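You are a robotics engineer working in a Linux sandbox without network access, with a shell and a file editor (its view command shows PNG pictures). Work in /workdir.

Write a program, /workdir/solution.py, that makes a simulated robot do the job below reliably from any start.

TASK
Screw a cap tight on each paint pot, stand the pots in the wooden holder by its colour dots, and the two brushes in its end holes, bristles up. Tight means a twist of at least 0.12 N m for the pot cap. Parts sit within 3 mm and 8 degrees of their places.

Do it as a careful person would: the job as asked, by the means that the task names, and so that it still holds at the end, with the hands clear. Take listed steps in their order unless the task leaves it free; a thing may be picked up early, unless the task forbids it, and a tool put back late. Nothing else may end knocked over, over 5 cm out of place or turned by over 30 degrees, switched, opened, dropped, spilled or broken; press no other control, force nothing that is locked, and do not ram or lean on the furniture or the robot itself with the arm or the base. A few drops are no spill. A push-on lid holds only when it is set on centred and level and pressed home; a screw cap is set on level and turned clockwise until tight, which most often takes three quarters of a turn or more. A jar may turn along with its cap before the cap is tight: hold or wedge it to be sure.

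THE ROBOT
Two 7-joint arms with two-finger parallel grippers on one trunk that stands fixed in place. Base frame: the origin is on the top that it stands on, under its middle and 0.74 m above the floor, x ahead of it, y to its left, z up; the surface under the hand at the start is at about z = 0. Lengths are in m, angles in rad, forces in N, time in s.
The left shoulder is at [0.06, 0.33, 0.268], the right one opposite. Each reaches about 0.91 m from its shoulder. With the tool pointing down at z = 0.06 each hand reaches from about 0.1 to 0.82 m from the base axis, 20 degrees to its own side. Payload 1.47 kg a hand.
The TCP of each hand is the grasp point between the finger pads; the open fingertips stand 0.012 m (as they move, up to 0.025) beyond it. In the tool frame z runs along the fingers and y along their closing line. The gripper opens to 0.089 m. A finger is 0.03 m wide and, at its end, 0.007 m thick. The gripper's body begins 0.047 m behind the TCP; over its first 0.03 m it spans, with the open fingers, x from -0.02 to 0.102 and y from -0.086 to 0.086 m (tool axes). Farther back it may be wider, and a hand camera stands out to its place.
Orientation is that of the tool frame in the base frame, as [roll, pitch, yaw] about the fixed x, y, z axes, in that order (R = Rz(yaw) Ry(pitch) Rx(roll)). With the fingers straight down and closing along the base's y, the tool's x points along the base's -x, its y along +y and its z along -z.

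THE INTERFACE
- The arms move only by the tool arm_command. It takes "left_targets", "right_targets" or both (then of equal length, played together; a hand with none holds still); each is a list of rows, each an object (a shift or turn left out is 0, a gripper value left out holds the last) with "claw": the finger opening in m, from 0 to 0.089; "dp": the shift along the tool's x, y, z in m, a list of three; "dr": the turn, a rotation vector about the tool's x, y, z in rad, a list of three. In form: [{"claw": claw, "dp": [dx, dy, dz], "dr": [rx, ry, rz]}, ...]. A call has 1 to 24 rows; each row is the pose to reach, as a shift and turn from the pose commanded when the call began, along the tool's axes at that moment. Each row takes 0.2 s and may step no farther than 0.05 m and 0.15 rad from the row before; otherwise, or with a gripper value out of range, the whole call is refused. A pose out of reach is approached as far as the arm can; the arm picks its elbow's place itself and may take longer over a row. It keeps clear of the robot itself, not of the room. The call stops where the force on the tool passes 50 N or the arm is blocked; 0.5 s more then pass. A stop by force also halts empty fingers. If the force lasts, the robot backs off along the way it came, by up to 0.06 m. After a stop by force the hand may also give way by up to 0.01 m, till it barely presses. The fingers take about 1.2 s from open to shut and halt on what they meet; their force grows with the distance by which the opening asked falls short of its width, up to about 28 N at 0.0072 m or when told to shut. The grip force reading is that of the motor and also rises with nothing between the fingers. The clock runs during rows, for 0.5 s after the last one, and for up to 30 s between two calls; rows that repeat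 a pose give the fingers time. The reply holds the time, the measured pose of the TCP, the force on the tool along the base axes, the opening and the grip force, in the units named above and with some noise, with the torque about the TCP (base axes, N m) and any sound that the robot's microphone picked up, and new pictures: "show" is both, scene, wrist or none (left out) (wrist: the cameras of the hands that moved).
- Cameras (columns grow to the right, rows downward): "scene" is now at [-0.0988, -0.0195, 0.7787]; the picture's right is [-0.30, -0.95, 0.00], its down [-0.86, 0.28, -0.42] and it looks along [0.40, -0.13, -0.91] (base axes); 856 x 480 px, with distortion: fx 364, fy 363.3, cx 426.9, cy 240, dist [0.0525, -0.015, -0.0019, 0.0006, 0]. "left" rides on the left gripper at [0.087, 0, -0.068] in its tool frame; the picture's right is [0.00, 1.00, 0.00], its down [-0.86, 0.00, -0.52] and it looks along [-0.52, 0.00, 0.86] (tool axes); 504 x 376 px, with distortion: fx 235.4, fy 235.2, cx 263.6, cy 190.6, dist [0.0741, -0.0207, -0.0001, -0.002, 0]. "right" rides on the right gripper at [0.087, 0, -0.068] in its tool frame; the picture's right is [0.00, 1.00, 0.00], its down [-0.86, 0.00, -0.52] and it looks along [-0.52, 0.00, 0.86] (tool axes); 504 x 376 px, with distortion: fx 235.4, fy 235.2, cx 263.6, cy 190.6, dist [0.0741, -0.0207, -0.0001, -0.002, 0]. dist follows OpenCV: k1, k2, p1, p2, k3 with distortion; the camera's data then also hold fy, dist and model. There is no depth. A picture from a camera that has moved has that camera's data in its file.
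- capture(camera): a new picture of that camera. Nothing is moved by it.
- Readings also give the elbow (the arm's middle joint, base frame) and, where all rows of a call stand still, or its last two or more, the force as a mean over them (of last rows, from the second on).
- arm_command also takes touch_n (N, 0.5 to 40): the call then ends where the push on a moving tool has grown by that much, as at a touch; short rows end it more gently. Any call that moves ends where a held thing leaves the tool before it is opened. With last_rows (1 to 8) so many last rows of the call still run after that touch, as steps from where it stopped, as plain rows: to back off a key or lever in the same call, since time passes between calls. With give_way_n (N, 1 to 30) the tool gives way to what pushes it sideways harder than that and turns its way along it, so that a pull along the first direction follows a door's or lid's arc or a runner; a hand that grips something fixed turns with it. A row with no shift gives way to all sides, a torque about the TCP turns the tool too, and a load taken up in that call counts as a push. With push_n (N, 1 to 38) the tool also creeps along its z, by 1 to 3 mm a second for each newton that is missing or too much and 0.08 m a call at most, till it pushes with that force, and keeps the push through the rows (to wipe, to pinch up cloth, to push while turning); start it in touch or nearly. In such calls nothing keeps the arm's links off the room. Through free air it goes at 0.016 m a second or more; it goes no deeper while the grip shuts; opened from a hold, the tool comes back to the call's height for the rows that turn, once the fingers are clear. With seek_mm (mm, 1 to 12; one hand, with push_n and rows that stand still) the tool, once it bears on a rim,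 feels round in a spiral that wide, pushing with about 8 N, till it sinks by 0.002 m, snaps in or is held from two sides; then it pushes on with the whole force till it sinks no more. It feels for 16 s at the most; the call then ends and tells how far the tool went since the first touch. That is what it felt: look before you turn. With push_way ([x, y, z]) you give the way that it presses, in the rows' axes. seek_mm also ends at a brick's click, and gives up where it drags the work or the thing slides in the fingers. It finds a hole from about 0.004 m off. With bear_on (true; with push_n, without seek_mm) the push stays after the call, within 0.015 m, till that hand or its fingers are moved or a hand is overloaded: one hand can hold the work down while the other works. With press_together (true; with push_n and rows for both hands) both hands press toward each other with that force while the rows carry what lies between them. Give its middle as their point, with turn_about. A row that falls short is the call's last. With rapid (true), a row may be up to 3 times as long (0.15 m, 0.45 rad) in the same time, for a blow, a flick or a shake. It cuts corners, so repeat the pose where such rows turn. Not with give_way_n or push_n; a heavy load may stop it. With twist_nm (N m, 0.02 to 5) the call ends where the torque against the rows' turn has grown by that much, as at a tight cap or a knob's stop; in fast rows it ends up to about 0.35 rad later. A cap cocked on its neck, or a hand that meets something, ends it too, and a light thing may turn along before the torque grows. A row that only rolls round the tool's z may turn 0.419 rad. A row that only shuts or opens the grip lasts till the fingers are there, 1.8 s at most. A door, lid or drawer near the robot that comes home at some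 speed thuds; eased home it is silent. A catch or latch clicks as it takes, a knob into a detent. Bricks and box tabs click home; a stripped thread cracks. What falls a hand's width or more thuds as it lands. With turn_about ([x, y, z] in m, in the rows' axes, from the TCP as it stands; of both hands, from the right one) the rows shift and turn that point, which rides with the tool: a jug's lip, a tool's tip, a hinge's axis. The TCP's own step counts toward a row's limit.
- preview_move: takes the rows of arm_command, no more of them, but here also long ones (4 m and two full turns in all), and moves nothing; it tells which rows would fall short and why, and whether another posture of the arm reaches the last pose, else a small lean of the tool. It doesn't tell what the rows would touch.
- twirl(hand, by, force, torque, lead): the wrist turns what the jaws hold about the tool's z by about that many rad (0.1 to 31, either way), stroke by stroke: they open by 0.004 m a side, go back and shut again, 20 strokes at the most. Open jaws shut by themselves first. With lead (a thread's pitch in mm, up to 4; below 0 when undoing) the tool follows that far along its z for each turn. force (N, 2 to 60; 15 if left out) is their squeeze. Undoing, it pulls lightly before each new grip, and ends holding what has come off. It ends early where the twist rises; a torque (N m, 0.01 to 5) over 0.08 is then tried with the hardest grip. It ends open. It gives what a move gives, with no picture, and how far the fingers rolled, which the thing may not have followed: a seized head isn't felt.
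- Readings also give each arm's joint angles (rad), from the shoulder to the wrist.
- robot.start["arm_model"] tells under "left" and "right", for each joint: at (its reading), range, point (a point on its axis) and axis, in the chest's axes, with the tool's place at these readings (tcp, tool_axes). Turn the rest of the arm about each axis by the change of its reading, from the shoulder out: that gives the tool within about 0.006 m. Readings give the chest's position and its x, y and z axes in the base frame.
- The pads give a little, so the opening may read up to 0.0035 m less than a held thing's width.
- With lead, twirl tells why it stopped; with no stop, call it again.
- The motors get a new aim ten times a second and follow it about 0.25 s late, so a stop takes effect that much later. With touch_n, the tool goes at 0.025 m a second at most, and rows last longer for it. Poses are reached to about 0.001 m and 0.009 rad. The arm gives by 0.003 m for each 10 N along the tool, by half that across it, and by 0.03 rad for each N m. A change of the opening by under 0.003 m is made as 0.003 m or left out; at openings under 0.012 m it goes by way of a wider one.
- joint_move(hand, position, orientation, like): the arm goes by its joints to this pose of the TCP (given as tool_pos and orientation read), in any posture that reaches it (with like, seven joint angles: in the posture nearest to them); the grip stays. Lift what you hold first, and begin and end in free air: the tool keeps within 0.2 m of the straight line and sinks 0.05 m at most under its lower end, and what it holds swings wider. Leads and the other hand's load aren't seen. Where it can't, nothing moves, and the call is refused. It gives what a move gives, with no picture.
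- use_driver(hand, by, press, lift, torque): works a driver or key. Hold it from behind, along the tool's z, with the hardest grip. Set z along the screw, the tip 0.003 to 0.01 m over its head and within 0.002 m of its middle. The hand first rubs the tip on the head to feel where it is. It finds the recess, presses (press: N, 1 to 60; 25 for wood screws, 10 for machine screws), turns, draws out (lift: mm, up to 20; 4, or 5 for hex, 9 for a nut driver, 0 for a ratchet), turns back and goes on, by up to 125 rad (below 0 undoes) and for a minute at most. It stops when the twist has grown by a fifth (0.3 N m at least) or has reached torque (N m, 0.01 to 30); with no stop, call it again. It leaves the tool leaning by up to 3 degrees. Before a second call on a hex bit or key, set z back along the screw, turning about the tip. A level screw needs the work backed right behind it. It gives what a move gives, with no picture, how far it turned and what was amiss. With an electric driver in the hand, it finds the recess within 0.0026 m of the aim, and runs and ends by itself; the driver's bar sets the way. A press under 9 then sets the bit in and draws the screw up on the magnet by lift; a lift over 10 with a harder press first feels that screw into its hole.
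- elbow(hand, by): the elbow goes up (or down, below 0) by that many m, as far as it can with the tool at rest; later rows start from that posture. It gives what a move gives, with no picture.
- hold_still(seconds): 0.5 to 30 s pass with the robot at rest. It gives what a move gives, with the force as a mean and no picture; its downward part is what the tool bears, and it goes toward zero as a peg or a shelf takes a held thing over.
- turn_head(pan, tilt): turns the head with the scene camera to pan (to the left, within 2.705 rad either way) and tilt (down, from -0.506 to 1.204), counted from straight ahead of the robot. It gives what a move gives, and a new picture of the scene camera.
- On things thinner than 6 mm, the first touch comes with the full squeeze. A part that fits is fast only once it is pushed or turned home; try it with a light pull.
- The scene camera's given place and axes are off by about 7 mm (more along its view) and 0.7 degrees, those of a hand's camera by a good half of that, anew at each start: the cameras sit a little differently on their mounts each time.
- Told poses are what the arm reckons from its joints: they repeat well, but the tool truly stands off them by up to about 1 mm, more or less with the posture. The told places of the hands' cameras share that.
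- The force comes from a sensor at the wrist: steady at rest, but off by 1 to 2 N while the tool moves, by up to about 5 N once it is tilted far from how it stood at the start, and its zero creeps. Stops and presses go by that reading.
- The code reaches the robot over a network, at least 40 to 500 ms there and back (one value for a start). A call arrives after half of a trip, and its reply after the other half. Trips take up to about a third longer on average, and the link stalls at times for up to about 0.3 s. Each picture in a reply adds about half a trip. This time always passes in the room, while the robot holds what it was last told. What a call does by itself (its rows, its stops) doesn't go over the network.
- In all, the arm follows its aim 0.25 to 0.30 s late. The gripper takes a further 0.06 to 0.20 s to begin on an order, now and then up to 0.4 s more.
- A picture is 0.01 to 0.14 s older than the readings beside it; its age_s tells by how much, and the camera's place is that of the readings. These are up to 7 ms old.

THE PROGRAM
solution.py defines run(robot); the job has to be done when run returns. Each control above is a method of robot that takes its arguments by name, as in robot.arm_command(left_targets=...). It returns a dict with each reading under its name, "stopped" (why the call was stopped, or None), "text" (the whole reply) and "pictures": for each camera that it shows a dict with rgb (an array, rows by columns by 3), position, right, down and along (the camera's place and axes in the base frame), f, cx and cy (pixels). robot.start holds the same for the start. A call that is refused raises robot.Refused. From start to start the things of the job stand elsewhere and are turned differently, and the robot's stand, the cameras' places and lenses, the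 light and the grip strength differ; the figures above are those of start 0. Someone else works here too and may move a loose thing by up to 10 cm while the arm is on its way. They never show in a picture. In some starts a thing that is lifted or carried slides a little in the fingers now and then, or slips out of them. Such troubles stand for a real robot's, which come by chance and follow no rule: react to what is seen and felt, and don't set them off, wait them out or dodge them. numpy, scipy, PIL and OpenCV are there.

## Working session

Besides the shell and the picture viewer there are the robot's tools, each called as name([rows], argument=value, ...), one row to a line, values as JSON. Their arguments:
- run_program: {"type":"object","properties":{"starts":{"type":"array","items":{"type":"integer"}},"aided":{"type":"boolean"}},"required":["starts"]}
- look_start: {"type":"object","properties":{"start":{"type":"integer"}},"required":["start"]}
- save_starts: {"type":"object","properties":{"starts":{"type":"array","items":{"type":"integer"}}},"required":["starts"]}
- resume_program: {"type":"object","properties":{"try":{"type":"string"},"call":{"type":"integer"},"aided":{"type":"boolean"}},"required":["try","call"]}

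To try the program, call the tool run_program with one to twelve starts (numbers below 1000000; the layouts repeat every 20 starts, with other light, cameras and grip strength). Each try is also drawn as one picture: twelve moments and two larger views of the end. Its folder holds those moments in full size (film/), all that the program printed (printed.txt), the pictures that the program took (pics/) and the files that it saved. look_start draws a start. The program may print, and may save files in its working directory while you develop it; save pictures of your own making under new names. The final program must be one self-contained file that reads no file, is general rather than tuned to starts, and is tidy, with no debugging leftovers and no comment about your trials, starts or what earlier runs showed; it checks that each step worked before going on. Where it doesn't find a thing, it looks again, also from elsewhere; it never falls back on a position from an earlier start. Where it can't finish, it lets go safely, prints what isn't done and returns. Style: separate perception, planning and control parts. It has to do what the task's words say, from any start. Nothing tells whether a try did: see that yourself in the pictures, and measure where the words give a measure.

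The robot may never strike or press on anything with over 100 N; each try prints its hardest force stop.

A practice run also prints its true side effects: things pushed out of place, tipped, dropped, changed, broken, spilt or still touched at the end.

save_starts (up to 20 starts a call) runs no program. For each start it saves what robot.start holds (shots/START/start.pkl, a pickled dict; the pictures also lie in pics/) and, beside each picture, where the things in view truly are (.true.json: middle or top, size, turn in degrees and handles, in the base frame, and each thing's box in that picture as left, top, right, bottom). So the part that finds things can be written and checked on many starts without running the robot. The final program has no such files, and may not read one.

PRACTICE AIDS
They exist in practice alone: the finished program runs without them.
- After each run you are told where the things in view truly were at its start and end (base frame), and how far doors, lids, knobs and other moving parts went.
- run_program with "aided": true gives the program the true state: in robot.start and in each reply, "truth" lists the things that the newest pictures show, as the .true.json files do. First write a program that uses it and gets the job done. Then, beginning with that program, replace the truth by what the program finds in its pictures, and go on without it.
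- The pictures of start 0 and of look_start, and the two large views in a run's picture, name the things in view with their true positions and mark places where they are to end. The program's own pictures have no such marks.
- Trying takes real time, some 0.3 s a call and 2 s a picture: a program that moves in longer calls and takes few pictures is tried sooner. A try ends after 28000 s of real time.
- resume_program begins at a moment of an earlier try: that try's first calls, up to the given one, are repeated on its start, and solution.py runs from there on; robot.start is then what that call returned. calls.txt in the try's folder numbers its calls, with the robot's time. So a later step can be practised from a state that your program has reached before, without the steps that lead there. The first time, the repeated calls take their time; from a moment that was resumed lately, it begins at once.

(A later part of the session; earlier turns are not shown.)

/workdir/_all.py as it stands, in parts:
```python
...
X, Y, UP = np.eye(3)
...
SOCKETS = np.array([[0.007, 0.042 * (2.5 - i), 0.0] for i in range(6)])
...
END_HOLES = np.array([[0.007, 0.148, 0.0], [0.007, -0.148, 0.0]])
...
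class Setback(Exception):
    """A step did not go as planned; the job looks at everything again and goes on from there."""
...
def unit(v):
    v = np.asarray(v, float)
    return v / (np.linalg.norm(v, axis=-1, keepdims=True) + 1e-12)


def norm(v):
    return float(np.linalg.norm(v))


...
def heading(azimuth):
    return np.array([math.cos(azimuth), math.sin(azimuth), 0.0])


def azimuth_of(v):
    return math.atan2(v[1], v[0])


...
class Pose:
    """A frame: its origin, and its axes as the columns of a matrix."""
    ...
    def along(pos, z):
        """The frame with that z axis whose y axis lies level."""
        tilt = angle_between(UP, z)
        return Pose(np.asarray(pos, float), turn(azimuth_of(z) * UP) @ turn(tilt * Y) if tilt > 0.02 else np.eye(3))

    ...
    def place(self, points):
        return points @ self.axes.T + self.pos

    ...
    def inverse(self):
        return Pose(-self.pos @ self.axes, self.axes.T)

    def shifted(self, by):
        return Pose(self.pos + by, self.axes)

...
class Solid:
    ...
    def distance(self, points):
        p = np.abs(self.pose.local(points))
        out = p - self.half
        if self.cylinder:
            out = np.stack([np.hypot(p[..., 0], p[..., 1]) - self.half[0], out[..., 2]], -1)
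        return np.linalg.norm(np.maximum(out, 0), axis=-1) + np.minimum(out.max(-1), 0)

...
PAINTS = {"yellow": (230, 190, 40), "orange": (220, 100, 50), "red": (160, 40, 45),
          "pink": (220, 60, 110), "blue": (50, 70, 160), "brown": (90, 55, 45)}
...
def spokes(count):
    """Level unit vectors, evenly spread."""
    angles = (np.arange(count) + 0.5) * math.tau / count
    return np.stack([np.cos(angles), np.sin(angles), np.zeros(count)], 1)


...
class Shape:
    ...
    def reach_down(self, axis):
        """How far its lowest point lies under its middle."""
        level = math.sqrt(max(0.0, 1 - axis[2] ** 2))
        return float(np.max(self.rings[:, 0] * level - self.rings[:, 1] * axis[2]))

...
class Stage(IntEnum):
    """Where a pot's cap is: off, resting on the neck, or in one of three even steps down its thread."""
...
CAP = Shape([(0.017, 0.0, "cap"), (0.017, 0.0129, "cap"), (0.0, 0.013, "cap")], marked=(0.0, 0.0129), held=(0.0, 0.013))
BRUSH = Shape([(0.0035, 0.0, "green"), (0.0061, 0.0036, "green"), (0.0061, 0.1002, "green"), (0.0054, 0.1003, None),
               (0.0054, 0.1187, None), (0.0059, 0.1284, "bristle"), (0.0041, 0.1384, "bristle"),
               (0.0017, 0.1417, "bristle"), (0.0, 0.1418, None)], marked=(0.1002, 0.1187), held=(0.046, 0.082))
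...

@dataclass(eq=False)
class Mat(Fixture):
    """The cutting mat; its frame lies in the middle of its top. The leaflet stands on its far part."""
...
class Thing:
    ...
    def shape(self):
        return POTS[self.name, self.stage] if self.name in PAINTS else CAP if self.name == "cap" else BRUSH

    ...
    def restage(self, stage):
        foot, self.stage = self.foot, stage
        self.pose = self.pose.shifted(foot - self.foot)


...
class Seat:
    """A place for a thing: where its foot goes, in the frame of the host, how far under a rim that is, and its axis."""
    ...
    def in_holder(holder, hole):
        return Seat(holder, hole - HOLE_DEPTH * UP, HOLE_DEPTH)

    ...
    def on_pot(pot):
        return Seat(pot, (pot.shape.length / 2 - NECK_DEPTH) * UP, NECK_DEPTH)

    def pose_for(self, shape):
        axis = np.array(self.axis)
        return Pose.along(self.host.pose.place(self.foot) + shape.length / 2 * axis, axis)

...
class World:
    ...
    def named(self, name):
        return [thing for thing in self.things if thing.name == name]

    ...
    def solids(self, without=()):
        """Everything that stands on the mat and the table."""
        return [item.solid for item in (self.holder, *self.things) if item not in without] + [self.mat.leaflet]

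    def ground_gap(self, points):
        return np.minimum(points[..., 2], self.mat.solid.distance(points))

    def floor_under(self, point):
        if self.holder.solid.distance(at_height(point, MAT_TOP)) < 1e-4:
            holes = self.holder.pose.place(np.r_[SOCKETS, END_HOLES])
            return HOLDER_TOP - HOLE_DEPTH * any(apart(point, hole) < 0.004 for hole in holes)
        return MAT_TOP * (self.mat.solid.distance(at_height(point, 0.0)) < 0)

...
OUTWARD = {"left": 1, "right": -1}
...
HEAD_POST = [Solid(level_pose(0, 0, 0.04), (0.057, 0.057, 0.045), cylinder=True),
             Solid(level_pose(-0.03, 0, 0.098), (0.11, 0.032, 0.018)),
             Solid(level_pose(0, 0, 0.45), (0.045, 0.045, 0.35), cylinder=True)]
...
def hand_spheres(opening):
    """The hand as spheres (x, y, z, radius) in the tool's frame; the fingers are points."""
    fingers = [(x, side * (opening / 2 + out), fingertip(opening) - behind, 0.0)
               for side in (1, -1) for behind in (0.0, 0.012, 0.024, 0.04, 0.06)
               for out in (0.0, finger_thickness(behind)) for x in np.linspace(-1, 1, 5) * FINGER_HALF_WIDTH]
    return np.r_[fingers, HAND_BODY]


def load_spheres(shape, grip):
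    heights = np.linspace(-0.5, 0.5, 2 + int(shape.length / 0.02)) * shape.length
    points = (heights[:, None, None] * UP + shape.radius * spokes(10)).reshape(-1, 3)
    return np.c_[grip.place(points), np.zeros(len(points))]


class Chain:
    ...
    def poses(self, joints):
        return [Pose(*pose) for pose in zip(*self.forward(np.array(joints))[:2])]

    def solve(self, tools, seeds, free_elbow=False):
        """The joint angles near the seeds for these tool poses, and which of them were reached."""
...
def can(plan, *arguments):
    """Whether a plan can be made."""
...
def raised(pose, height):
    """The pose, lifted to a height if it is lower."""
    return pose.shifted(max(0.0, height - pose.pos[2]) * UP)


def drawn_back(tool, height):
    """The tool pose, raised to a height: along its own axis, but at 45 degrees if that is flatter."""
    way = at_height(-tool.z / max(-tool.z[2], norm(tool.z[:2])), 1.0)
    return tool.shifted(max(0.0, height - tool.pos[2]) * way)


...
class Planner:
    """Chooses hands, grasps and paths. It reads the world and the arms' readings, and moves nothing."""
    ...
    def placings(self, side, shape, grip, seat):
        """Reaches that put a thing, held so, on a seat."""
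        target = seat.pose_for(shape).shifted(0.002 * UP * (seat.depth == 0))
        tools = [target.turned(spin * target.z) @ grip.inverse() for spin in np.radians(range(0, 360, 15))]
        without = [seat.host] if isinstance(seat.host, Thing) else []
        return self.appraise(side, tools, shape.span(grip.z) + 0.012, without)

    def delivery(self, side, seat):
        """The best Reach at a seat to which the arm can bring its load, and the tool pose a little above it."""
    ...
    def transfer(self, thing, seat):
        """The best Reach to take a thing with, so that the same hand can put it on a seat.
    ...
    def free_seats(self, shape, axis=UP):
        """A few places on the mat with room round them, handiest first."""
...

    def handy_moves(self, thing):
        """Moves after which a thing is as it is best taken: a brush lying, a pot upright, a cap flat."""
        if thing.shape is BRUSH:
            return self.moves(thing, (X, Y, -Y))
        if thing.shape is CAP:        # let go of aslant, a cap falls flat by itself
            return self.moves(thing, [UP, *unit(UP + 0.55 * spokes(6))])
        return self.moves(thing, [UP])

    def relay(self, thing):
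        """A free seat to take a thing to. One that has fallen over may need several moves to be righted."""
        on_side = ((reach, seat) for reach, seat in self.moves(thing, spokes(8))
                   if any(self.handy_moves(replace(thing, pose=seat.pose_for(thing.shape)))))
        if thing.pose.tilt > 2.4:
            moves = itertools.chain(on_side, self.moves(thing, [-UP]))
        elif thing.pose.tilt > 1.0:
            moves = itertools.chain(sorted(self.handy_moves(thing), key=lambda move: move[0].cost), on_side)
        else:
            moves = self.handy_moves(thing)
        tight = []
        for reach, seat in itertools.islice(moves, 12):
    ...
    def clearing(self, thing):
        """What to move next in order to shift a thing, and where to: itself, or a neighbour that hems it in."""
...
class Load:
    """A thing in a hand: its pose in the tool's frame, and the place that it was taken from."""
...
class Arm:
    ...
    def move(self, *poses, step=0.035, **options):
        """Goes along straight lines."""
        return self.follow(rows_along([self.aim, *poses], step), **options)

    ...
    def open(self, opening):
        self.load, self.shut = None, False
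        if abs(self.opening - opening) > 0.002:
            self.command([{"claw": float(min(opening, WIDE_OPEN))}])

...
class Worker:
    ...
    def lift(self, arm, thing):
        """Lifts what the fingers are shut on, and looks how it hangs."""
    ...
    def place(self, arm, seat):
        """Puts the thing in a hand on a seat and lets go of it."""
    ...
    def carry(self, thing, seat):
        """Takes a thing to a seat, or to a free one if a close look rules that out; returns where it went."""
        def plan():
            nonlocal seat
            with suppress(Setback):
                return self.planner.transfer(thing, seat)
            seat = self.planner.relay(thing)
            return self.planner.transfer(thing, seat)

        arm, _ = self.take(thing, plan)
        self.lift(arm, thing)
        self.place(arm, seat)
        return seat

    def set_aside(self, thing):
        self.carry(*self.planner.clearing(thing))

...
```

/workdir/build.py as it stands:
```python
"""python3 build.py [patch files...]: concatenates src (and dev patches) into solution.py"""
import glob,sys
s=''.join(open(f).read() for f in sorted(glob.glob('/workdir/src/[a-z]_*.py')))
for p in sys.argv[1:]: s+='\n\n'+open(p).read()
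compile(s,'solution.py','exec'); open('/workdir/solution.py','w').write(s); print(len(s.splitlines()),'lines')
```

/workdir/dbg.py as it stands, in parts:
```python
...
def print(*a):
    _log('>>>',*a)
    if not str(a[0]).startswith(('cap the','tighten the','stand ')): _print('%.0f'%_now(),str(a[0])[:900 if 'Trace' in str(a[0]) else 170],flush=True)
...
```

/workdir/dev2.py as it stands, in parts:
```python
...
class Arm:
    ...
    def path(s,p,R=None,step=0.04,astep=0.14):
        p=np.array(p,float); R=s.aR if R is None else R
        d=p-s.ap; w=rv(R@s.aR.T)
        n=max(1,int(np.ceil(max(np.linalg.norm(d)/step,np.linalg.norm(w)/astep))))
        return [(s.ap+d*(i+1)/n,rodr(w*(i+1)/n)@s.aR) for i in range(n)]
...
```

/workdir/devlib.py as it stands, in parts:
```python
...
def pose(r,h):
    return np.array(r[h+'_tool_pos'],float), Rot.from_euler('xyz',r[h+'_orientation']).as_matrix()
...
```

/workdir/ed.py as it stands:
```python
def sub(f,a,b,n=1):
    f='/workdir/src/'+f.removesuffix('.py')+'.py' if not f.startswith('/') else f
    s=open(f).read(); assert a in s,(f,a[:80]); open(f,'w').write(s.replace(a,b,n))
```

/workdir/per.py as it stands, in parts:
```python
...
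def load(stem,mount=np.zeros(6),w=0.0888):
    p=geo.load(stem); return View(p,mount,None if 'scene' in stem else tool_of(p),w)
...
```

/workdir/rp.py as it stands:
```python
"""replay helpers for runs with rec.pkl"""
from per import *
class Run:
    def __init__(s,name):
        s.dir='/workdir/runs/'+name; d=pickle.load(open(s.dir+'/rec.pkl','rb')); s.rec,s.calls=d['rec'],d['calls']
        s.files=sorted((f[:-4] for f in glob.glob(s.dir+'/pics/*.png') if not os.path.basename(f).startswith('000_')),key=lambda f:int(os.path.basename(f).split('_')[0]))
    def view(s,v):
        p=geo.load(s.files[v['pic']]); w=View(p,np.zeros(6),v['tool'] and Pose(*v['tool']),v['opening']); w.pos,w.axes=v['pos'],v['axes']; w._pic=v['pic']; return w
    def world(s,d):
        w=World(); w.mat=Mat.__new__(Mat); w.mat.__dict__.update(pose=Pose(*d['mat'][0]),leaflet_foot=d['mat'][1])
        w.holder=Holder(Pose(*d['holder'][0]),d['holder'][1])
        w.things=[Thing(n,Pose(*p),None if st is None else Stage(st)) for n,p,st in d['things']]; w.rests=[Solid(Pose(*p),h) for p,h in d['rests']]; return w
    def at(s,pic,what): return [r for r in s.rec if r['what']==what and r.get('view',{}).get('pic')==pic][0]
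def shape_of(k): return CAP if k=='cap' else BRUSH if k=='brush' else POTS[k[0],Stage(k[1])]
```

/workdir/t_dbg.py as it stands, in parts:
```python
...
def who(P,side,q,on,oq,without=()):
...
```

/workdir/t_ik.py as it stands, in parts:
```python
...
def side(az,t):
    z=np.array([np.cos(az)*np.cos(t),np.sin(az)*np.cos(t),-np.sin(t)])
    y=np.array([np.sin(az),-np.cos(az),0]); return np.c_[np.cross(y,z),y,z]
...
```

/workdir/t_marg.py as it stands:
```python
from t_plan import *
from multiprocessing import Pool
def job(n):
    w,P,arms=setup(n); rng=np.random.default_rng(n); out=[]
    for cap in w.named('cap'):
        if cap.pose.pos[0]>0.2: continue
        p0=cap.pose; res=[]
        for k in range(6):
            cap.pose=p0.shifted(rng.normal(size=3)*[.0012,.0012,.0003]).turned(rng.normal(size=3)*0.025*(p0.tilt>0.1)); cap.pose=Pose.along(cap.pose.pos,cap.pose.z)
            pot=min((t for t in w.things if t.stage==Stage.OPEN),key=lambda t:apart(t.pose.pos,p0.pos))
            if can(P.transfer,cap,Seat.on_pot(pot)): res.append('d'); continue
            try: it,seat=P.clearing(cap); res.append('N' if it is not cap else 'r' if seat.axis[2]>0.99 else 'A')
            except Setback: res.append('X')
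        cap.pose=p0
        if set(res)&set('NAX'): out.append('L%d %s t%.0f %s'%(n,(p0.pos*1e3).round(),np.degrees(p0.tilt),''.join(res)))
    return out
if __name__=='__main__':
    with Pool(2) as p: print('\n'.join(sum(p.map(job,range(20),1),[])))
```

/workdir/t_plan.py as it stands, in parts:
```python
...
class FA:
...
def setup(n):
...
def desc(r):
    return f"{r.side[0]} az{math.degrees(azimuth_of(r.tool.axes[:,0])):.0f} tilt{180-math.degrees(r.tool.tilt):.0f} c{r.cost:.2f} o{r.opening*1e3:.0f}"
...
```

```bash
cd /workdir && cat > t_r507.py <<'EOF'
from rp import *
from t_plan import FA, desc
from t_dbg import who
np.set_printoptions(precision=2,suppress=True,linewidth=200)
R=Run('038_start507')
rec=[r for r in R.rec if r['what']=='track' and r['view']['pic']==139][0]
w=R.world(rec['world']); th=w.things[rec['item']]
st=pickle.load(open('shots/7/start.pkl','rb'))
c=R.calls[766][2]
def tool(side): return Pose(np.array(c[side+'_tool_pos']),Rotation.from_euler('xyz',c[side+'_orientation']).as_matrix())
arms={s:FA(np.array(c[s+'_joint angles']),tool(s)) for s in OUTWARD}
P=Planner(st,w,arms)
print('chest',st['chest position'],c['chest position'], P.chains['right'].poses([arms['right'].joints])[0].pos, arms['right'].tool.pos)
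a=arms['right']
th.pose=Pose.along(th.pose.pos,th.pose.z)
home={s:(arms[s].joints,arms[s].tool) for s in arms}
it,seat=P.clearing(th); r=P.transfer(it,seat); print(desc(r),r.joints,seat.pose_for(th.shape).pos,seat.axis)
grip=r.tool.inverse()@th.pose; w.things.remove(th); a.load=Load(th,grip,seat); a.opening=a.load.width
on=np.r_[hand_spheres(a.opening),load_spheres(th.shape,grip)]
print('now',who(P,'right',a.joints,on,arms['left'].joints))
for h in (0.1,0.12,0.15,0.17,0.2,0.25):
    q=P.chains['right'].solve([drawn_back(a.tool,h)],[a.joints],free_elbow=True)[0][0]
    q2=P.chains['right'].solve([raised(a.tool,h)],[a.joints],free_elbow=True)[0][0]
    print(h,who(P,'right',q,on,arms['left'].joints),'|',who(P,'right',q2,on,arms['left'].joints))
for pl in sorted(P.placings('right',th.shape,grip,seat),key=lambda x:x.cost+x.detour)[:6]:
    print(desc(pl),pl.joints,pl.tool.pos, can(P.route,pl,pl.tool.shifted(0.022*UP)))
EOF
python3 t_r507.py
```

```text
Traceback (most recent call last):
  File "/workdir/t_r507.py", line 11, in <module>
    arms={s:FA(np.array(c[s+'_joint angles']),tool(s)) for s in OUTWARD}
                        ~^^^^^^^^^^^^^^^^^^^
KeyError: 'left_joint angles'
```

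```bash
cd /workdir && sed -i 's/c=R.calls\[766\]\[2\]/c=[x[2] for x in R.calls[:767] if "left_tool_pos" in x[2]][-1]/' t_r507.py && python3 t_r507.py
```

```text
chest [0.0001, 0.0001, 0.268] [0.0001, -0.0, 0.268] [0.13 0.05 0.08] [0.13 0.05 0.08]
r az15 tilt30 c3.96 o43 [ 1.38  0.02  0.    2.72  1.59  0.33 -0.36] [ 0.18 -0.12  0.03] (np.float64(0.9238795325112867), np.float64(0.3826834323650898), np.float64(0.0))
now post/-33:14 post/-22:43 post/-32:53
0.1 post/-32:32 post/-12:65 post/-32:71 | post/-22:15 post/-12:45 post/-32:52
0.12 post/-22:52 post/-2:87 post/-32:89 | post/-12:15 post/-2:49 post/-32:52
0.15 post/-12:86 brush/-158:101 rest/-158:106 | post/-2:22 post/-32:52 post/-2:65
0.17 post/-2:110 brush/-158:113 rest/-158:117 | post/-2:38 post/-32:52 post/-1:80
0.2 brush/-158:138 rest/-158:141 yellow pot/-108:142 | post/-32:52 post/-1:65 post/-1:105
0.25 oth-34/-59:131 oth-13/-59:156 oth-35/-59:159 | post/-32:52 post/-1:113 oth-6/-59:114
r az-149 tilt33 c1.82 o46 [ 1.33 -0.35  0.    3.04 -1.12  0.64 -1.29] [ 0.19 -0.11  0.05] False
r az-141 tilt41 cinf o46 [ 1.52 -0.11  0.    2.86 -0.95  0.9  -1.35] [ 0.19 -0.11  0.05] False
r az-158 tilt30 cinf o46 [ 0.99 -0.51  0.   -3.11 -1.46  0.29 -1.15] [ 0.19 -0.12  0.05] False
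r az-166 tilt33 cinf o46 [ 0.88 -0.41  0.    3.05 -2.68  0.08  0.09] [ 0.2  -0.13  0.05] False
r az-174 tilt41 cinf o46 [ 1.02 -1.46  0.   -2.54  0.38  0.15 -2.73] [ 0.2  -0.13  0.05] False
r az-180 tilt52 cinf o46 [ 0.65 -0.5   0.   -2.98  2.29  0.66  1.43] [ 0.2  -0.14  0.04] False
```

```bash
cd /workdir && cat t_fall2.py; cat ed.py; grep -n "class Seat" -A45 src/e_world.py
```

```text
"""t_fall2.py kind count [seeds]: things that came to rest against something"""
from t_plan import *
from multiprocessing import Pool
import io,contextlib
def scene(kind,seed):
    rng=np.random.default_rng(seed); n=int(rng.integers(20)); w,P,arms=setup(n)
    k=int(rng.integers(6)) if kind!='brush' else 6; late=kind=='brush' or (kind=='pot' and rng.random()<0.6)
    for i,paint in enumerate(PAINTS):
        if late or i<k+(kind=='pot'): w.named(paint)[0].restage(Stage.SCREWED); w.things.remove(w.named('cap')[0])
        if late and i<k: p=w.named(paint)[0]; p.pose=Seat.in_holder(w.holder,SOCKETS[i]).pose_for(p.shape)
    th=w.named(list(PAINTS)[k])[0] if kind=='pot' else w.named(kind)[int(rng.integers(len(w.named(kind))))]
    H=w.holder.pose.pos; S=w.solids([th])+w.rests
    def gap_at(pos,axis):
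        th.pose=Pose.along(pos,axis); hull=th.pose.place(np.r_[th.shape.hull,load_spheres(th.shape,level_pose(0,0,0))[:,:3]*[.9,.9,1]])
        return min(s.distance(hull).min() for s in S),w.ground_gap(hull).min()
    for _ in range(999):
        mode=rng.choice(['back','front','any','top'],p=[.4,.15,.3,.15]); u=rng.random()
        axis=heading(rng.uniform(0,math.tau)) if u<0.4 else heading(int(rng.integers(4))*math.pi/2+rng.normal()*0.03)
        if rng.random()<{'cap':0.85,'pot':0.12,'brush':0}[kind]: axis=-UP if kind=='pot' or rng.random()<0.5 else UP
        if mode=='top':
            if kind=='pot' and rng.random()<0.3: axis=UP
            pos=H+[rng.uniform(-.025,.025),rng.uniform(-.15,.15),th.shape.reach_down(axis)+0.0006]
            if gap_at(pos,axis)[0]>0.0003: return n,w,P,arms,th,mode
            continue
        if mode=='any': pos=H+[rng.uniform(-.15,.16),rng.uniform(-.26,.26),0]; way=heading(rng.uniform(0,math.tau))
        else: s=1 if mode=='back' else -1; pos=H+[s*(0.04+th.shape.length/2+th.shape.radius),rng.uniform(-.17,.17),0]; way=-s*X
        pos[2]=MAT_TOP+th.shape.reach_down(axis)
        if gap_at(pos,axis)[0]<0.002: continue
        for _ in range(100):
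            pos=pos+0.001*way
            if gap_at(pos,axis)[0]<0.001:
                if w.floor_under(pos)==MAT_TOP: return n,w,P,arms,th,mode
                break
def job(a):
    kind,seed=a; o=io.StringIO(); n,w,P,arms,th,mode=scene(kind,seed); H=w.holder.pose.pos
    head='%d L%d %s rel %s az%.0f t%.0f'%(seed,n,mode,(th.pose.pos-H)[:2]*1e3,np.degrees(azimuth_of(th.pose.z)),np.degrees(th.pose.tilt)); t0=time.process_time(); res='LONG'; info=''
    with contextlib.redirect_stdout(o):
        final=Seat.in_holder(w.holder,min(END_HOLES,key=lambda h:norm(w.holder.pose.place(h)-th.pose.pos)))
        for k in range(5):
            home(P,arms)
            if kind=='brush' and can(P.transfer,th,final): res='ok%d'%k; break
            if kind=='pot' and th.pose.tilt<0.1 and (k or can(P.transfer,th,Seat.in_holder(w.holder,SOCKETS[list(PAINTS).index(th.name)]))): res='ok%d'%k; break
            if kind=='cap' and th.pose.tilt<0.7 and (k or can(P.transfer,th,Seat.on_pot([t for t in w.things if t.stage==Stage.OPEN][0]))): res='ok%d'%k; break
            try: it,seat=P.clearing(th)
            except Setback: res='NO RELAY'; break
            r=P.transfer(it,seat); gr,gap=P.gaps(r.side,r.joints[None],hand_spheres(r.opening),P.parks[OTHER[r.side]].joints,[it]); g=r.tool.inverse()@it.pose
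            info+=' [%s%s lean%.0f gap %.0f%s]'%('N ' if it is not th else '',desc(r),180-np.degrees(g.tilt),gap[0]*1e3,' TIGHT' if gap[0]<0.003 else '')
            try: xfer(w,P,arms,it,seat,False)
            except Setback as e: res='SETBACK %s'%e; break
    if 'NOPATH' in o.getvalue(): res+=' NOPATH'
    if 'TIGHT' in info: res+=' TIGHT'
    return res,head+' %.0fs'%(time.process_time()-t0)+info
if __name__=='__main__':
    np.set_printoptions(precision=0,suppress=True)
    seeds=range(int(sys.argv[2])) if len(sys.argv)==3 else map(int,sys.argv[3:])
    with Pool(2) as p: R=p.map(job,[(sys.argv[1],s) for s in seeds],1)
    print(Counter(r for r,_ in R))
    for r,h in R:
        if not r.startswith('ok') or 'NOPATH' in r or 'TIGHT' in r or len(sys.argv)>3: print(r,h)
def sub(f,a,b,n=1):
    f='/workdir/src/'+f.removesuffix('.py')+'.py' if not f.startswith('/') else f
    s=open(f).read(); assert a in s,(f,a[:80]); open(f,'w').write(s.replace(a,b,n))
39:class Seat:
40-    """A place for a thing: where its foot goes, in the frame of the host, how far under a rim that is, and its axis."""
41-    host: object
42-    foot: np.ndarray
43-    depth: float = 0.0
44-    axis: tuple = (0.0, 0.0, 1.0)
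45-
46-    @staticmethod
47-    def in_holder(holder, hole):
48-        return Seat(holder, hole - HOLE_DEPTH * UP, HOLE_DEPTH)
49-
50-    @staticmethod
51-    def on_pot(pot):
52-        return Seat(pot, (pot.shape.length / 2 - NECK_DEPTH) * UP, NECK_DEPTH)
53-
54-    def pose_for(self, shape):
55-        axis = np.array(self.axis)
56-        return Pose.along(self.host.pose.place(self.foot) + shape.length / 2 * axis, axis)
57-
58-    def holds(self, thing):
59-        """A pot that is sunk in a socket has no play, so an offset to the side is mostly an error of measurement."""
60-        sideways = 1.0 if thing.shape is BRUSH else 0.6
61-        offset = (thing.pose.pos - self.pose_for(thing.shape).pos) * [sideways, sideways, 1.0]
62-        return norm(offset) < 0.003 and thing.pose.tilt < math.radians(7)
63-
64-
65-def tint_of(rgb):
66-    """Red and blue against green, on a scale that hardly changes with the light."""
67-    return np.log((rgb[..., [0, 2]] + 8) / (rgb[..., [1]] + 8))
68-
69-
70-def paint_misfits(views, pot):
71-    """For each paint, how far the tint of a pot's body is from it; sheen and shade may make the body paler."""
72-    points, normals = pot.shape.skin[pot.name]
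73-    points, normals = pot.pose.place(points), unit(normals @ pot.pose.axes.T)
74-    tints = []
75-    for view in views:
76-        shown = view.shows(points) & (np.sum(normals * unit(view.pos - points), 1) > 0.4)
77-        if pot.stage:
78-            shown &= ~pot.cap.solid.hides(view.pos, points)
79-        tints += list(tint_of(view.sample(view.project(points))[shown]))
80-    tint, paler = np.median(tints or [(0.0, 0.0)], 0), np.linspace(0.6, 1.0, 9)[:, None]
81-    return {paint: np.hypot(*(paler * tint_of(np.array(rgb)) - tint).T).min() for paint, rgb in PAINTS.items()}
82-
83-
84-def right_way_round(views, pose):
```

```bash
cd /workdir && cat > e1.py <<'EOF'
from ed import sub
sub('g_plan','''@dataclass(eq=False)
class Reach:''','''def handy_axes(shape):
    """How a thing is best put down to be taken again: a brush lying, a pot upright, a cap flat."""
    if shape is CAP:        # let go of aslant, a cap falls flat by itself
        return [UP, *unit(UP + 0.55 * spokes(6))]
    return [X, Y, -Y] if shape is BRUSH else [UP]


@dataclass(eq=False)
class Reach:''')
sub('g_plan','''    def handy_moves(self, thing):
        """Moves after which a thing is as it is best taken: a brush lying, a pot upright, a cap flat."""
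        if thing.shape is BRUSH:
            return self.moves(thing, (X, Y, -Y))
        if thing.shape is CAP:        # let go of aslant, a cap falls flat by itself
            return self.moves(thing, [UP, *unit(UP + 0.55 * spokes(6))])
        return self.moves(thing, [UP])

    def relay(self, thing):
        """A free seat to take a thing to. One that has fallen over may need several moves to be righted."""
        on_side = ((reach, seat) for reach, seat in self.moves(thing, spokes(8))
                   if any(self.handy_moves(replace(thing, pose=seat.pose_for(thing.shape)))))
        if thing.pose.tilt > 2.4:
            moves = itertools.chain(on_side, self.moves(thing, [-UP]))
        elif thing.pose.tilt > 1.0:
            moves = itertools.chain(sorted(self.handy_moves(thing), key=lambda move: move[0].cost), on_side)
        else:
            moves = self.handy_moves(thing)
''','''    def landing(self, side):
        """A free seat to which an arm can bring its load, if need be only on its side."""
        load = self.arms[side].load
        for axis in (*handy_axes(load.thing.shape), *spokes(8)):
            for seat in self.free_seats(load.thing.shape, axis):
                if can(self.delivery, side, seat):
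                    return seat
        raise Setback(f"there is no way to set down the {load.thing}")

    def relay(self, thing):
        """A free seat to take a thing to. One that has fallen over may need several moves to be righted."""
        handy = handy_axes(thing.shape)
        moves = self.moves(thing, handy)
        on_side = ((reach, seat) for reach, seat in self.moves(thing, spokes(8))
                   if any(self.moves(replace(thing, pose=seat.pose_for(thing.shape)), handy)))
        if thing.pose.tilt > 2.4:
            moves = itertools.chain(on_side, self.moves(thing, [-UP]))
        elif thing.pose.tilt > 1.0:
            moves = itertools.chain(sorted(moves, key=lambda move: move[0].cost), on_side)
''')
sub('i_work','''        """Takes a thing to a seat, or to a free one if a close look rules that out; returns where it went."""''',
'''        """Takes a thing to a seat, or to a free one if that turns out to be impossible; returns where it went."""''')
sub('i_work','''        self.lift(arm, thing)
        self.place(arm, seat)
        return seat
''','''        self.lift(arm, thing)
        if not can(self.planner.delivery, arm.side, seat):
            seat = self.planner.landing(arm.side)
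        self.place(arm, seat)
        return seat
''')
EOF
python3 e1.py && python3 build.py && python3 lint.py && grep -n "handy_moves" src/*.py t_*.py | head
cat > t_fall3.py <<'EOF'
"""t_fall3.py kind count [seeds]: things anywhere near the robot, moved as carry() does"""
from t_plan import *
from multiprocessing import Pool
def scene(kind,seed):
    rng=np.random.default_rng(seed); n=int(rng.integers(20)); w,P,arms=setup(n)
    k=int(rng.integers(6)) if kind!='brush' else 6; late=kind=='brush' or (kind=='pot' and rng.random()<0.6)
    for i,paint in enumerate(PAINTS):
        if late or i<k+(kind=='pot'): w.named(paint)[0].restage(Stage.SCREWED); w.things.remove(w.named('cap')[0])
        if late and i<k: p=w.named(paint)[0]; p.pose=Seat.in_holder(w.holder,SOCKETS[i]).pose_for(p.shape)
    th=w.named(list(PAINTS)[k])[0] if kind=='pot' else w.named(kind)[int(rng.integers(len(w.named(kind))))]
    H=w.holder.pose.pos; S=w.solids([th])+w.rests+HEAD_POST+P.chains['left'].column+P.chains['right'].column
    for _ in range(999):
        axis=heading(rng.uniform(0,math.tau))
        if rng.random()<{'cap':0.85,'pot':0.12,'brush':0}[kind]: axis=-UP if kind=='pot' or rng.random()<0.5 else UP
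        pos=H+[rng.uniform(-.22,-.1),rng.uniform(-.26,.26),0]
        pos[2]=w.floor_under(pos)+th.shape.reach_down(axis); th.pose=Pose.along(pos,axis)
        hull=th.pose.place(th.shape.hull)
        if min(s.distance(hull).min() for s in S)>0.002 and w.ground_gap(hull).min()>-0.0005: return n,w,P,arms,th
def carry(w,P,arms,th,seat):
    home(P,arms); r=P.transfer(th,seat); a=arms[r.side]; info=desc(r)
    if not can(P.route,r,drawn_back(r.tool,r.tool.pos[2]+0.06)): raise Setback('no route in '+info)
    a.tool=drawn_back(r.tool,r.tool.pos[2]+0.04) if th.name=='cap' else r.tool.shifted(0.04*UP); a.joints=P.chains[r.side].solve([a.tool],[r.joints])[0][0]
    a.load=Load(th,r.tool.inverse()@th.pose,seat); a.opening=a.load.width; w.things.remove(th)
    if not can(P.delivery,r.side,seat): seat=P.landing(r.side); info+=' LANDING'
    th.pose=seat.pose_for(th.shape); w.things.append(th); a.opening=0.05
    return info
def job(a):
    kind,seed=a; n,w,P,arms,th=scene(kind,seed); H=w.holder.pose.pos
    head='%d L%d %s az%.0f t%.0f'%(seed,n,th.pose.pos*1e3,np.degrees(azimuth_of(th.pose.z)),np.degrees(th.pose.tilt)); t0=time.process_time(); res='LONG'; info=''
    final=Seat.in_holder(w.holder,min(END_HOLES,key=lambda h:norm(w.holder.pose.place(h)-th.pose.pos)))
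    for k in range(5):
        home(P,arms)
        if kind=='brush' and can(P.transfer,th,final): res='ok%d'%k; break
        if kind=='pot' and th.pose.tilt<0.1 and (k or can(P.transfer,th,Seat.in_holder(w.holder,SOCKETS[list(PAINTS).index(th.name)]))): res='ok%d'%k; break
        if kind=='cap' and th.pose.tilt<0.7 and (k or can(P.transfer,th,Seat.on_pot([t for t in w.things if t.stage==Stage.OPEN][0]))): res='ok%d'%k; break
        try: it,seat=P.clearing(th)
        except Setback: res='NO RELAY'; break
        try: info+=' [%s]'%carry(w,P,arms,it,seat)
        except Setback as e: res='SETBACK %s'%str(e)[:16]; break
    return res+' LANDING'*('LANDING' in info),head+' %.0fs'%(time.process_time()-t0)+info
if __name__=='__main__':
    np.set_printoptions(precision=0,suppress=True)
    seeds=range(int(sys.argv[2])) if len(sys.argv)==3 else map(int,sys.argv[3:])
    with Pool(2) as p: R=p.map(job,[(sys.argv[1],s) for s in seeds],1)
    print(Counter(r for r,_ in R))
    for r,h in R:
        if not r.startswith('ok') or 'LANDING' in r or len(sys.argv)>3: print(r,h)
EOF
timeout 560 python3 t_fall3.py pot 40 | cut -c1-200
```

```text
2301 lines
undefined []
unused []
attrs? []
long []
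Counter({'ok2': 22, 'ok1': 17, 'SETBACK no route in r az': 1})
SETBACK no route in r az 29 L18 [  90. -211.   17.] az142 t90 4s
```

```bash
cd /workdir && cat > t_r507.py <<'EOF'
from rp import *
from t_plan import FA, desc
import time
np.set_printoptions(precision=2,suppress=True,linewidth=200)
R=Run('038_start507')
for pic,call in((139,767),(151,801)):
    rec=[r for r in R.rec if r['what']=='track' and r['view']['pic']==pic][0]
    w=R.world(rec['world']); th=w.things[rec['item']]
    st=pickle.load(open('shots/7/start.pkl','rb'))
    c=[x[2] for x in R.calls[:call] if "left_tool_pos" in x[2]][-1]
    def tool(side): return Pose(np.array(c[side+'_tool_pos']),Rotation.from_euler('xyz',c[side+'_orientation']).as_matrix())
    arms={s:FA(np.array(c[s+'_joint angles']),tool(s)) for s in OUTWARD}
    P=Planner(st,w,arms); a=arms['right']
    grip=Pose(*R.at(pic+1,'grip')['grip']); w.things.remove(th); a.load=Load(th,grip,None); a.opening=a.load.width
    t=time.time(); s=P.landing('right'); print(s.pose_for(th.shape).pos,np.array(s.axis),desc(P.delivery('right',s)[0]),time.time()-t)
    th.pose=s.pose_for(th.shape); w.things.append(th); a.load=None
    for k in arms: arms[k].joints=P.parks[k].joints; arms[k].tool=P.parks[k].tool
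    it,s=P.clearing(th); print(' then',s.pose_for(th.shape).pos,np.array(s.axis),desc(P.transfer(it,s)))
EOF
python3 t_r507.py; timeout 500 python3 t_fall3.py cap 40 | cut -c1-200
```

```text
[ 0.2  -0.06  0.03] [-0.38  0.92  0.  ] r az99 tilt60 c1.83 o46 3.425407648086548
 then [0.18 0.11 0.03] [0. 0. 1.] r az112 tilt20 c2.57 o52
[ 0.2  -0.06  0.03] [-0.38  0.92  0.  ] r az91 tilt61 c1.82 o46 3.5296051502227783
 then [0.18 0.11 0.03] [0. 0. 1.] r az112 tilt20 c2.57 o52
```

```bash
cd /workdir && sed -i 's/    with Pool(2) as p: R=p.map(job,\[(sys.argv\[1\],s) for s in seeds\],1)/    R=[]\n    with Pool(2) as p:\n        for x in p.imap_unordered(job,[(sys.argv[1],s) for s in seeds]): R.append(x); print(*x,file=sys.stderr,flush=True)/' t_fall3.py && timeout 570 python3 t_fall3.py cap 30 2>err.txt | cut -c1-200; cut -c1-150 err.txt
```

```text
ok0 0 L17 [197.  30.  16.] az0 t0 0s
ok0 2 L16 [ 174. -187.   16.] az0 t0 0s
ok1 1 L9 [ 174. -115.   17.] az52 t90 28s [r az52 tilt10 c2.90 o52]
ok2 3 L16 [ 87. 221.   6.] az-180 t180 65s [r az135 tilt60 c4.29 o52] [r az23 tilt5 c5.84 o43]
ok1 5 L13 [245. 154.  26.] az157 t90 37s [r az154 tilt18 c2.88 o52]
ok0 6 L8 [163. 116.  16.] az0 t0 0s
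ok2 4 L14 [147.  31.  17.] az-176 t90 80s [r az4 tilt30 c1.44 o52] [r az23 tilt20 c2.57 o52]
ok0 8 L14 [ 246. -207.   16.] az0 t0 0s
ok0 9 L8 [173. 241.  16.] az0 t0 0s
ok2 10 L15 [ 199. -214.   16.] az-180 t180 36s [l az-135 tilt60 c3.43 o52] [l az68 tilt30 c2.56 o52]
ok2 7 L18 [ 192. -332.   16.] az-180 t180 87s [l az-120 tilt60 c3.89 o52] [r az112 tilt10 c2.67 o52]
ok2 11 L2 [ 248. -248.   16.] az-180 t180 79s [l az-105 tilt60 c4.57 o52] [l az20 tilt18 c2.98 o52]
ok2 12 L12 [165. -36.   6.] az-180 t180 93s [r az165 tilt60 c4.63 o52] [l az23 tilt0 c3.44 o43]
ok2 13 L17 [ 96. 207.   6.] az-180 t180 64s [r az150 tilt60 c3.64 o52] [r az68 tilt20 c2.86 o52]
ok1 15 L18 [105.  39.   6.] az0 t0 2s [l az-15 tilt30 c2.22 o52]
ok0 16 L10 [140. 170.   6.] az0 t0 1s
ok1 14 L3 [164.   0.  26.] az-107 t90 48s [l az-110 tilt18 c2.81 o52]
ok0 18 L17 [155.  50.  16.] az0 t0 0s
ok2 17 L14 [163. -84.   6.] az-180 t180 44s [r az165 tilt60 c4.07 o52] [r az23 tilt20 c2.57 o52]
ok2 19 L11 [223.  71.  16.] az-180 t180 42s [l az-150 tilt60 c3.95 o52] [l az68 tilt30 c2.55 o52]
ok0 21 L6 [255. -65.  16.] az0 t0 0s
ok2 22 L15 [256. 158.  16.] az-180 t180 62s [r az105 tilt60 c3.74 o52] [l az20 tilt18 c3.43 o43]
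ok1 23 L0 [ 89. -45.   6.] az0 t0 2s [l az-15 tilt30 c2.31 o52]
ok0 24 L7 [155.  70.  16.] az0 t0 0s
ok2 25 L10 [160. 230.   6.] az-180 t180 42s [r az135 tilt60 c3.49 o52] [l az23 tilt20 c2.62 o52]
ok0 26 L17 [153.  45.  16.] az0 t0 0s
ok1 27 L0 [ 182. -380.   16.] az0 t0 3s [r az-15 tilt40 c2.64 o52]
ok2 28 L13 [ 143. -114.    6.] az-180 t180 38s [l az-150 tilt60 c3.57 o52] [l az68 tilt30 c2.56 o52]
```

```bash
cd /workdir && cp solution.py sol_before.py && timeout 280 python3 t_marg.py; python3 - <<'EOF'
import sys; sys.path.insert(0,'/workdir')
from ed import sub
sub('f_chain','''UPPER_ARM = np.array([(0.0, 0.035, 0.075), (0.2, 0.06, 0.05), (0.4, 0.06, 0.05)]         # share, offset inward, radius
                     + [(share, 0.0, 0.055) for share in (0.45, 0.7, 0.95)])''','''# Share of its length, offset inward, radius.
UPPER_ARM = np.array([(0.0, 0.035, 0.075), (0.05, 0.06, 0.0625), (0.2, 0.06, 0.05), (0.4, 0.06, 0.05)]
                     + [(share, 0.0, 0.055) for share in (0.45, 0.7, 0.95)])''')
EOF
python3 build.py; echo ---; timeout 290 python3 t_marg.py
```

```text
2302 lines
---
```

```bash
cd /workdir && time (timeout 560 python3 t_marg.py; echo rc $?)
```

```text
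rc 0
real	3m44.024s
user	7m4.668s
sys	0m0.754s
```

```bash
cd /workdir && (timeout 570 python3 t_plan.py 0 1 2 3 4 5 6 7 8 9 | sed 's/ [0-9.]*s$//' > new_a.txt &  timeout 570 python3 t_plan.py 10 11 12 13 14 15 16 17 18 19 | sed 's/ [0-9.]*s$//' > new_b.txt; wait); cat new_a.txt new_b.txt | grep -c layout;  cat new_a.txt new_b.txt | grep -E "^layout|NO" | cut -c1-100 | tr '\n' ';'
```

```text
20
layout 0;  cap [100.  38.] t0 NO DIRECT;  cap [ 179. -282.] t0 NO DIRECT;layout 1;  cap [192.9 132. ] t30 NO DIRECT;layout 2;layout 3;  cap [137.1 168. ] t21 NO DIRECT;  cap [133.5  19. ] t18 NO DIRECT;layout 4;  cap [188.1 -53. ] t22 NO DIRECT;  cap [192.9 189. ] t30 NO DIRECT;  cap [ 191. -161.] t26 NO DIRECT;layout 5;layout 6;  cap [ 188.1 -106. ] t22 NO DIRECT;layout 7;  cap [ 137.1 -211. ] t21 NO DIRECT;  cap [ 137.1 -270. ] t21 NO DIRECT;layout 8;  cap [141.5 128. ] t27 NO DIRECT;layout 9;layout 10;  cap [192.5 -56. ] t29 NO DIRECT;  cap [192.5  52. ] t29 NO DIRECT;  cap [ 188.1 -168. ] t22 NO DIRECT;layout 11;  cap [ 189.7 -279. ] t24 NO DIRECT;  cap [192.5 -35. ] t29 NO DIRECT;  cap [ 190.4 -211. ] t25 NO DIRECT;layout 12;  cap [ 187.1 -254. ] t21 NO DIRECT;layout 13;layout 14;layout 15;  cap [ 188.1 -105. ] t22 NO DIRECT;  cap [193.2  97. ] t31 NO DIRECT;layout 16;layout 17;  cap [134.8 -42. ] t19 NO DIRECT;  cap [142. 104.] t28 NO DIRECT;  cap [ 141.5 -126. ] t27 NO DIRECT;layout 18;layout 19;  cap [ 156. -262.] t0 NO DIRECT;  cap [133.5 -61. ] t18 NO DIRECT;  cap [ 141. -167.] t26 NO DIRECT;
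```

```bash
cd /workdir && python3 build.py && python3 lint.py && cp -r src src_bak13 && grep -c "dev patch" solution.py
```

```text
2302 lines
undefined []
unused []
attrs? []
long []
0
```

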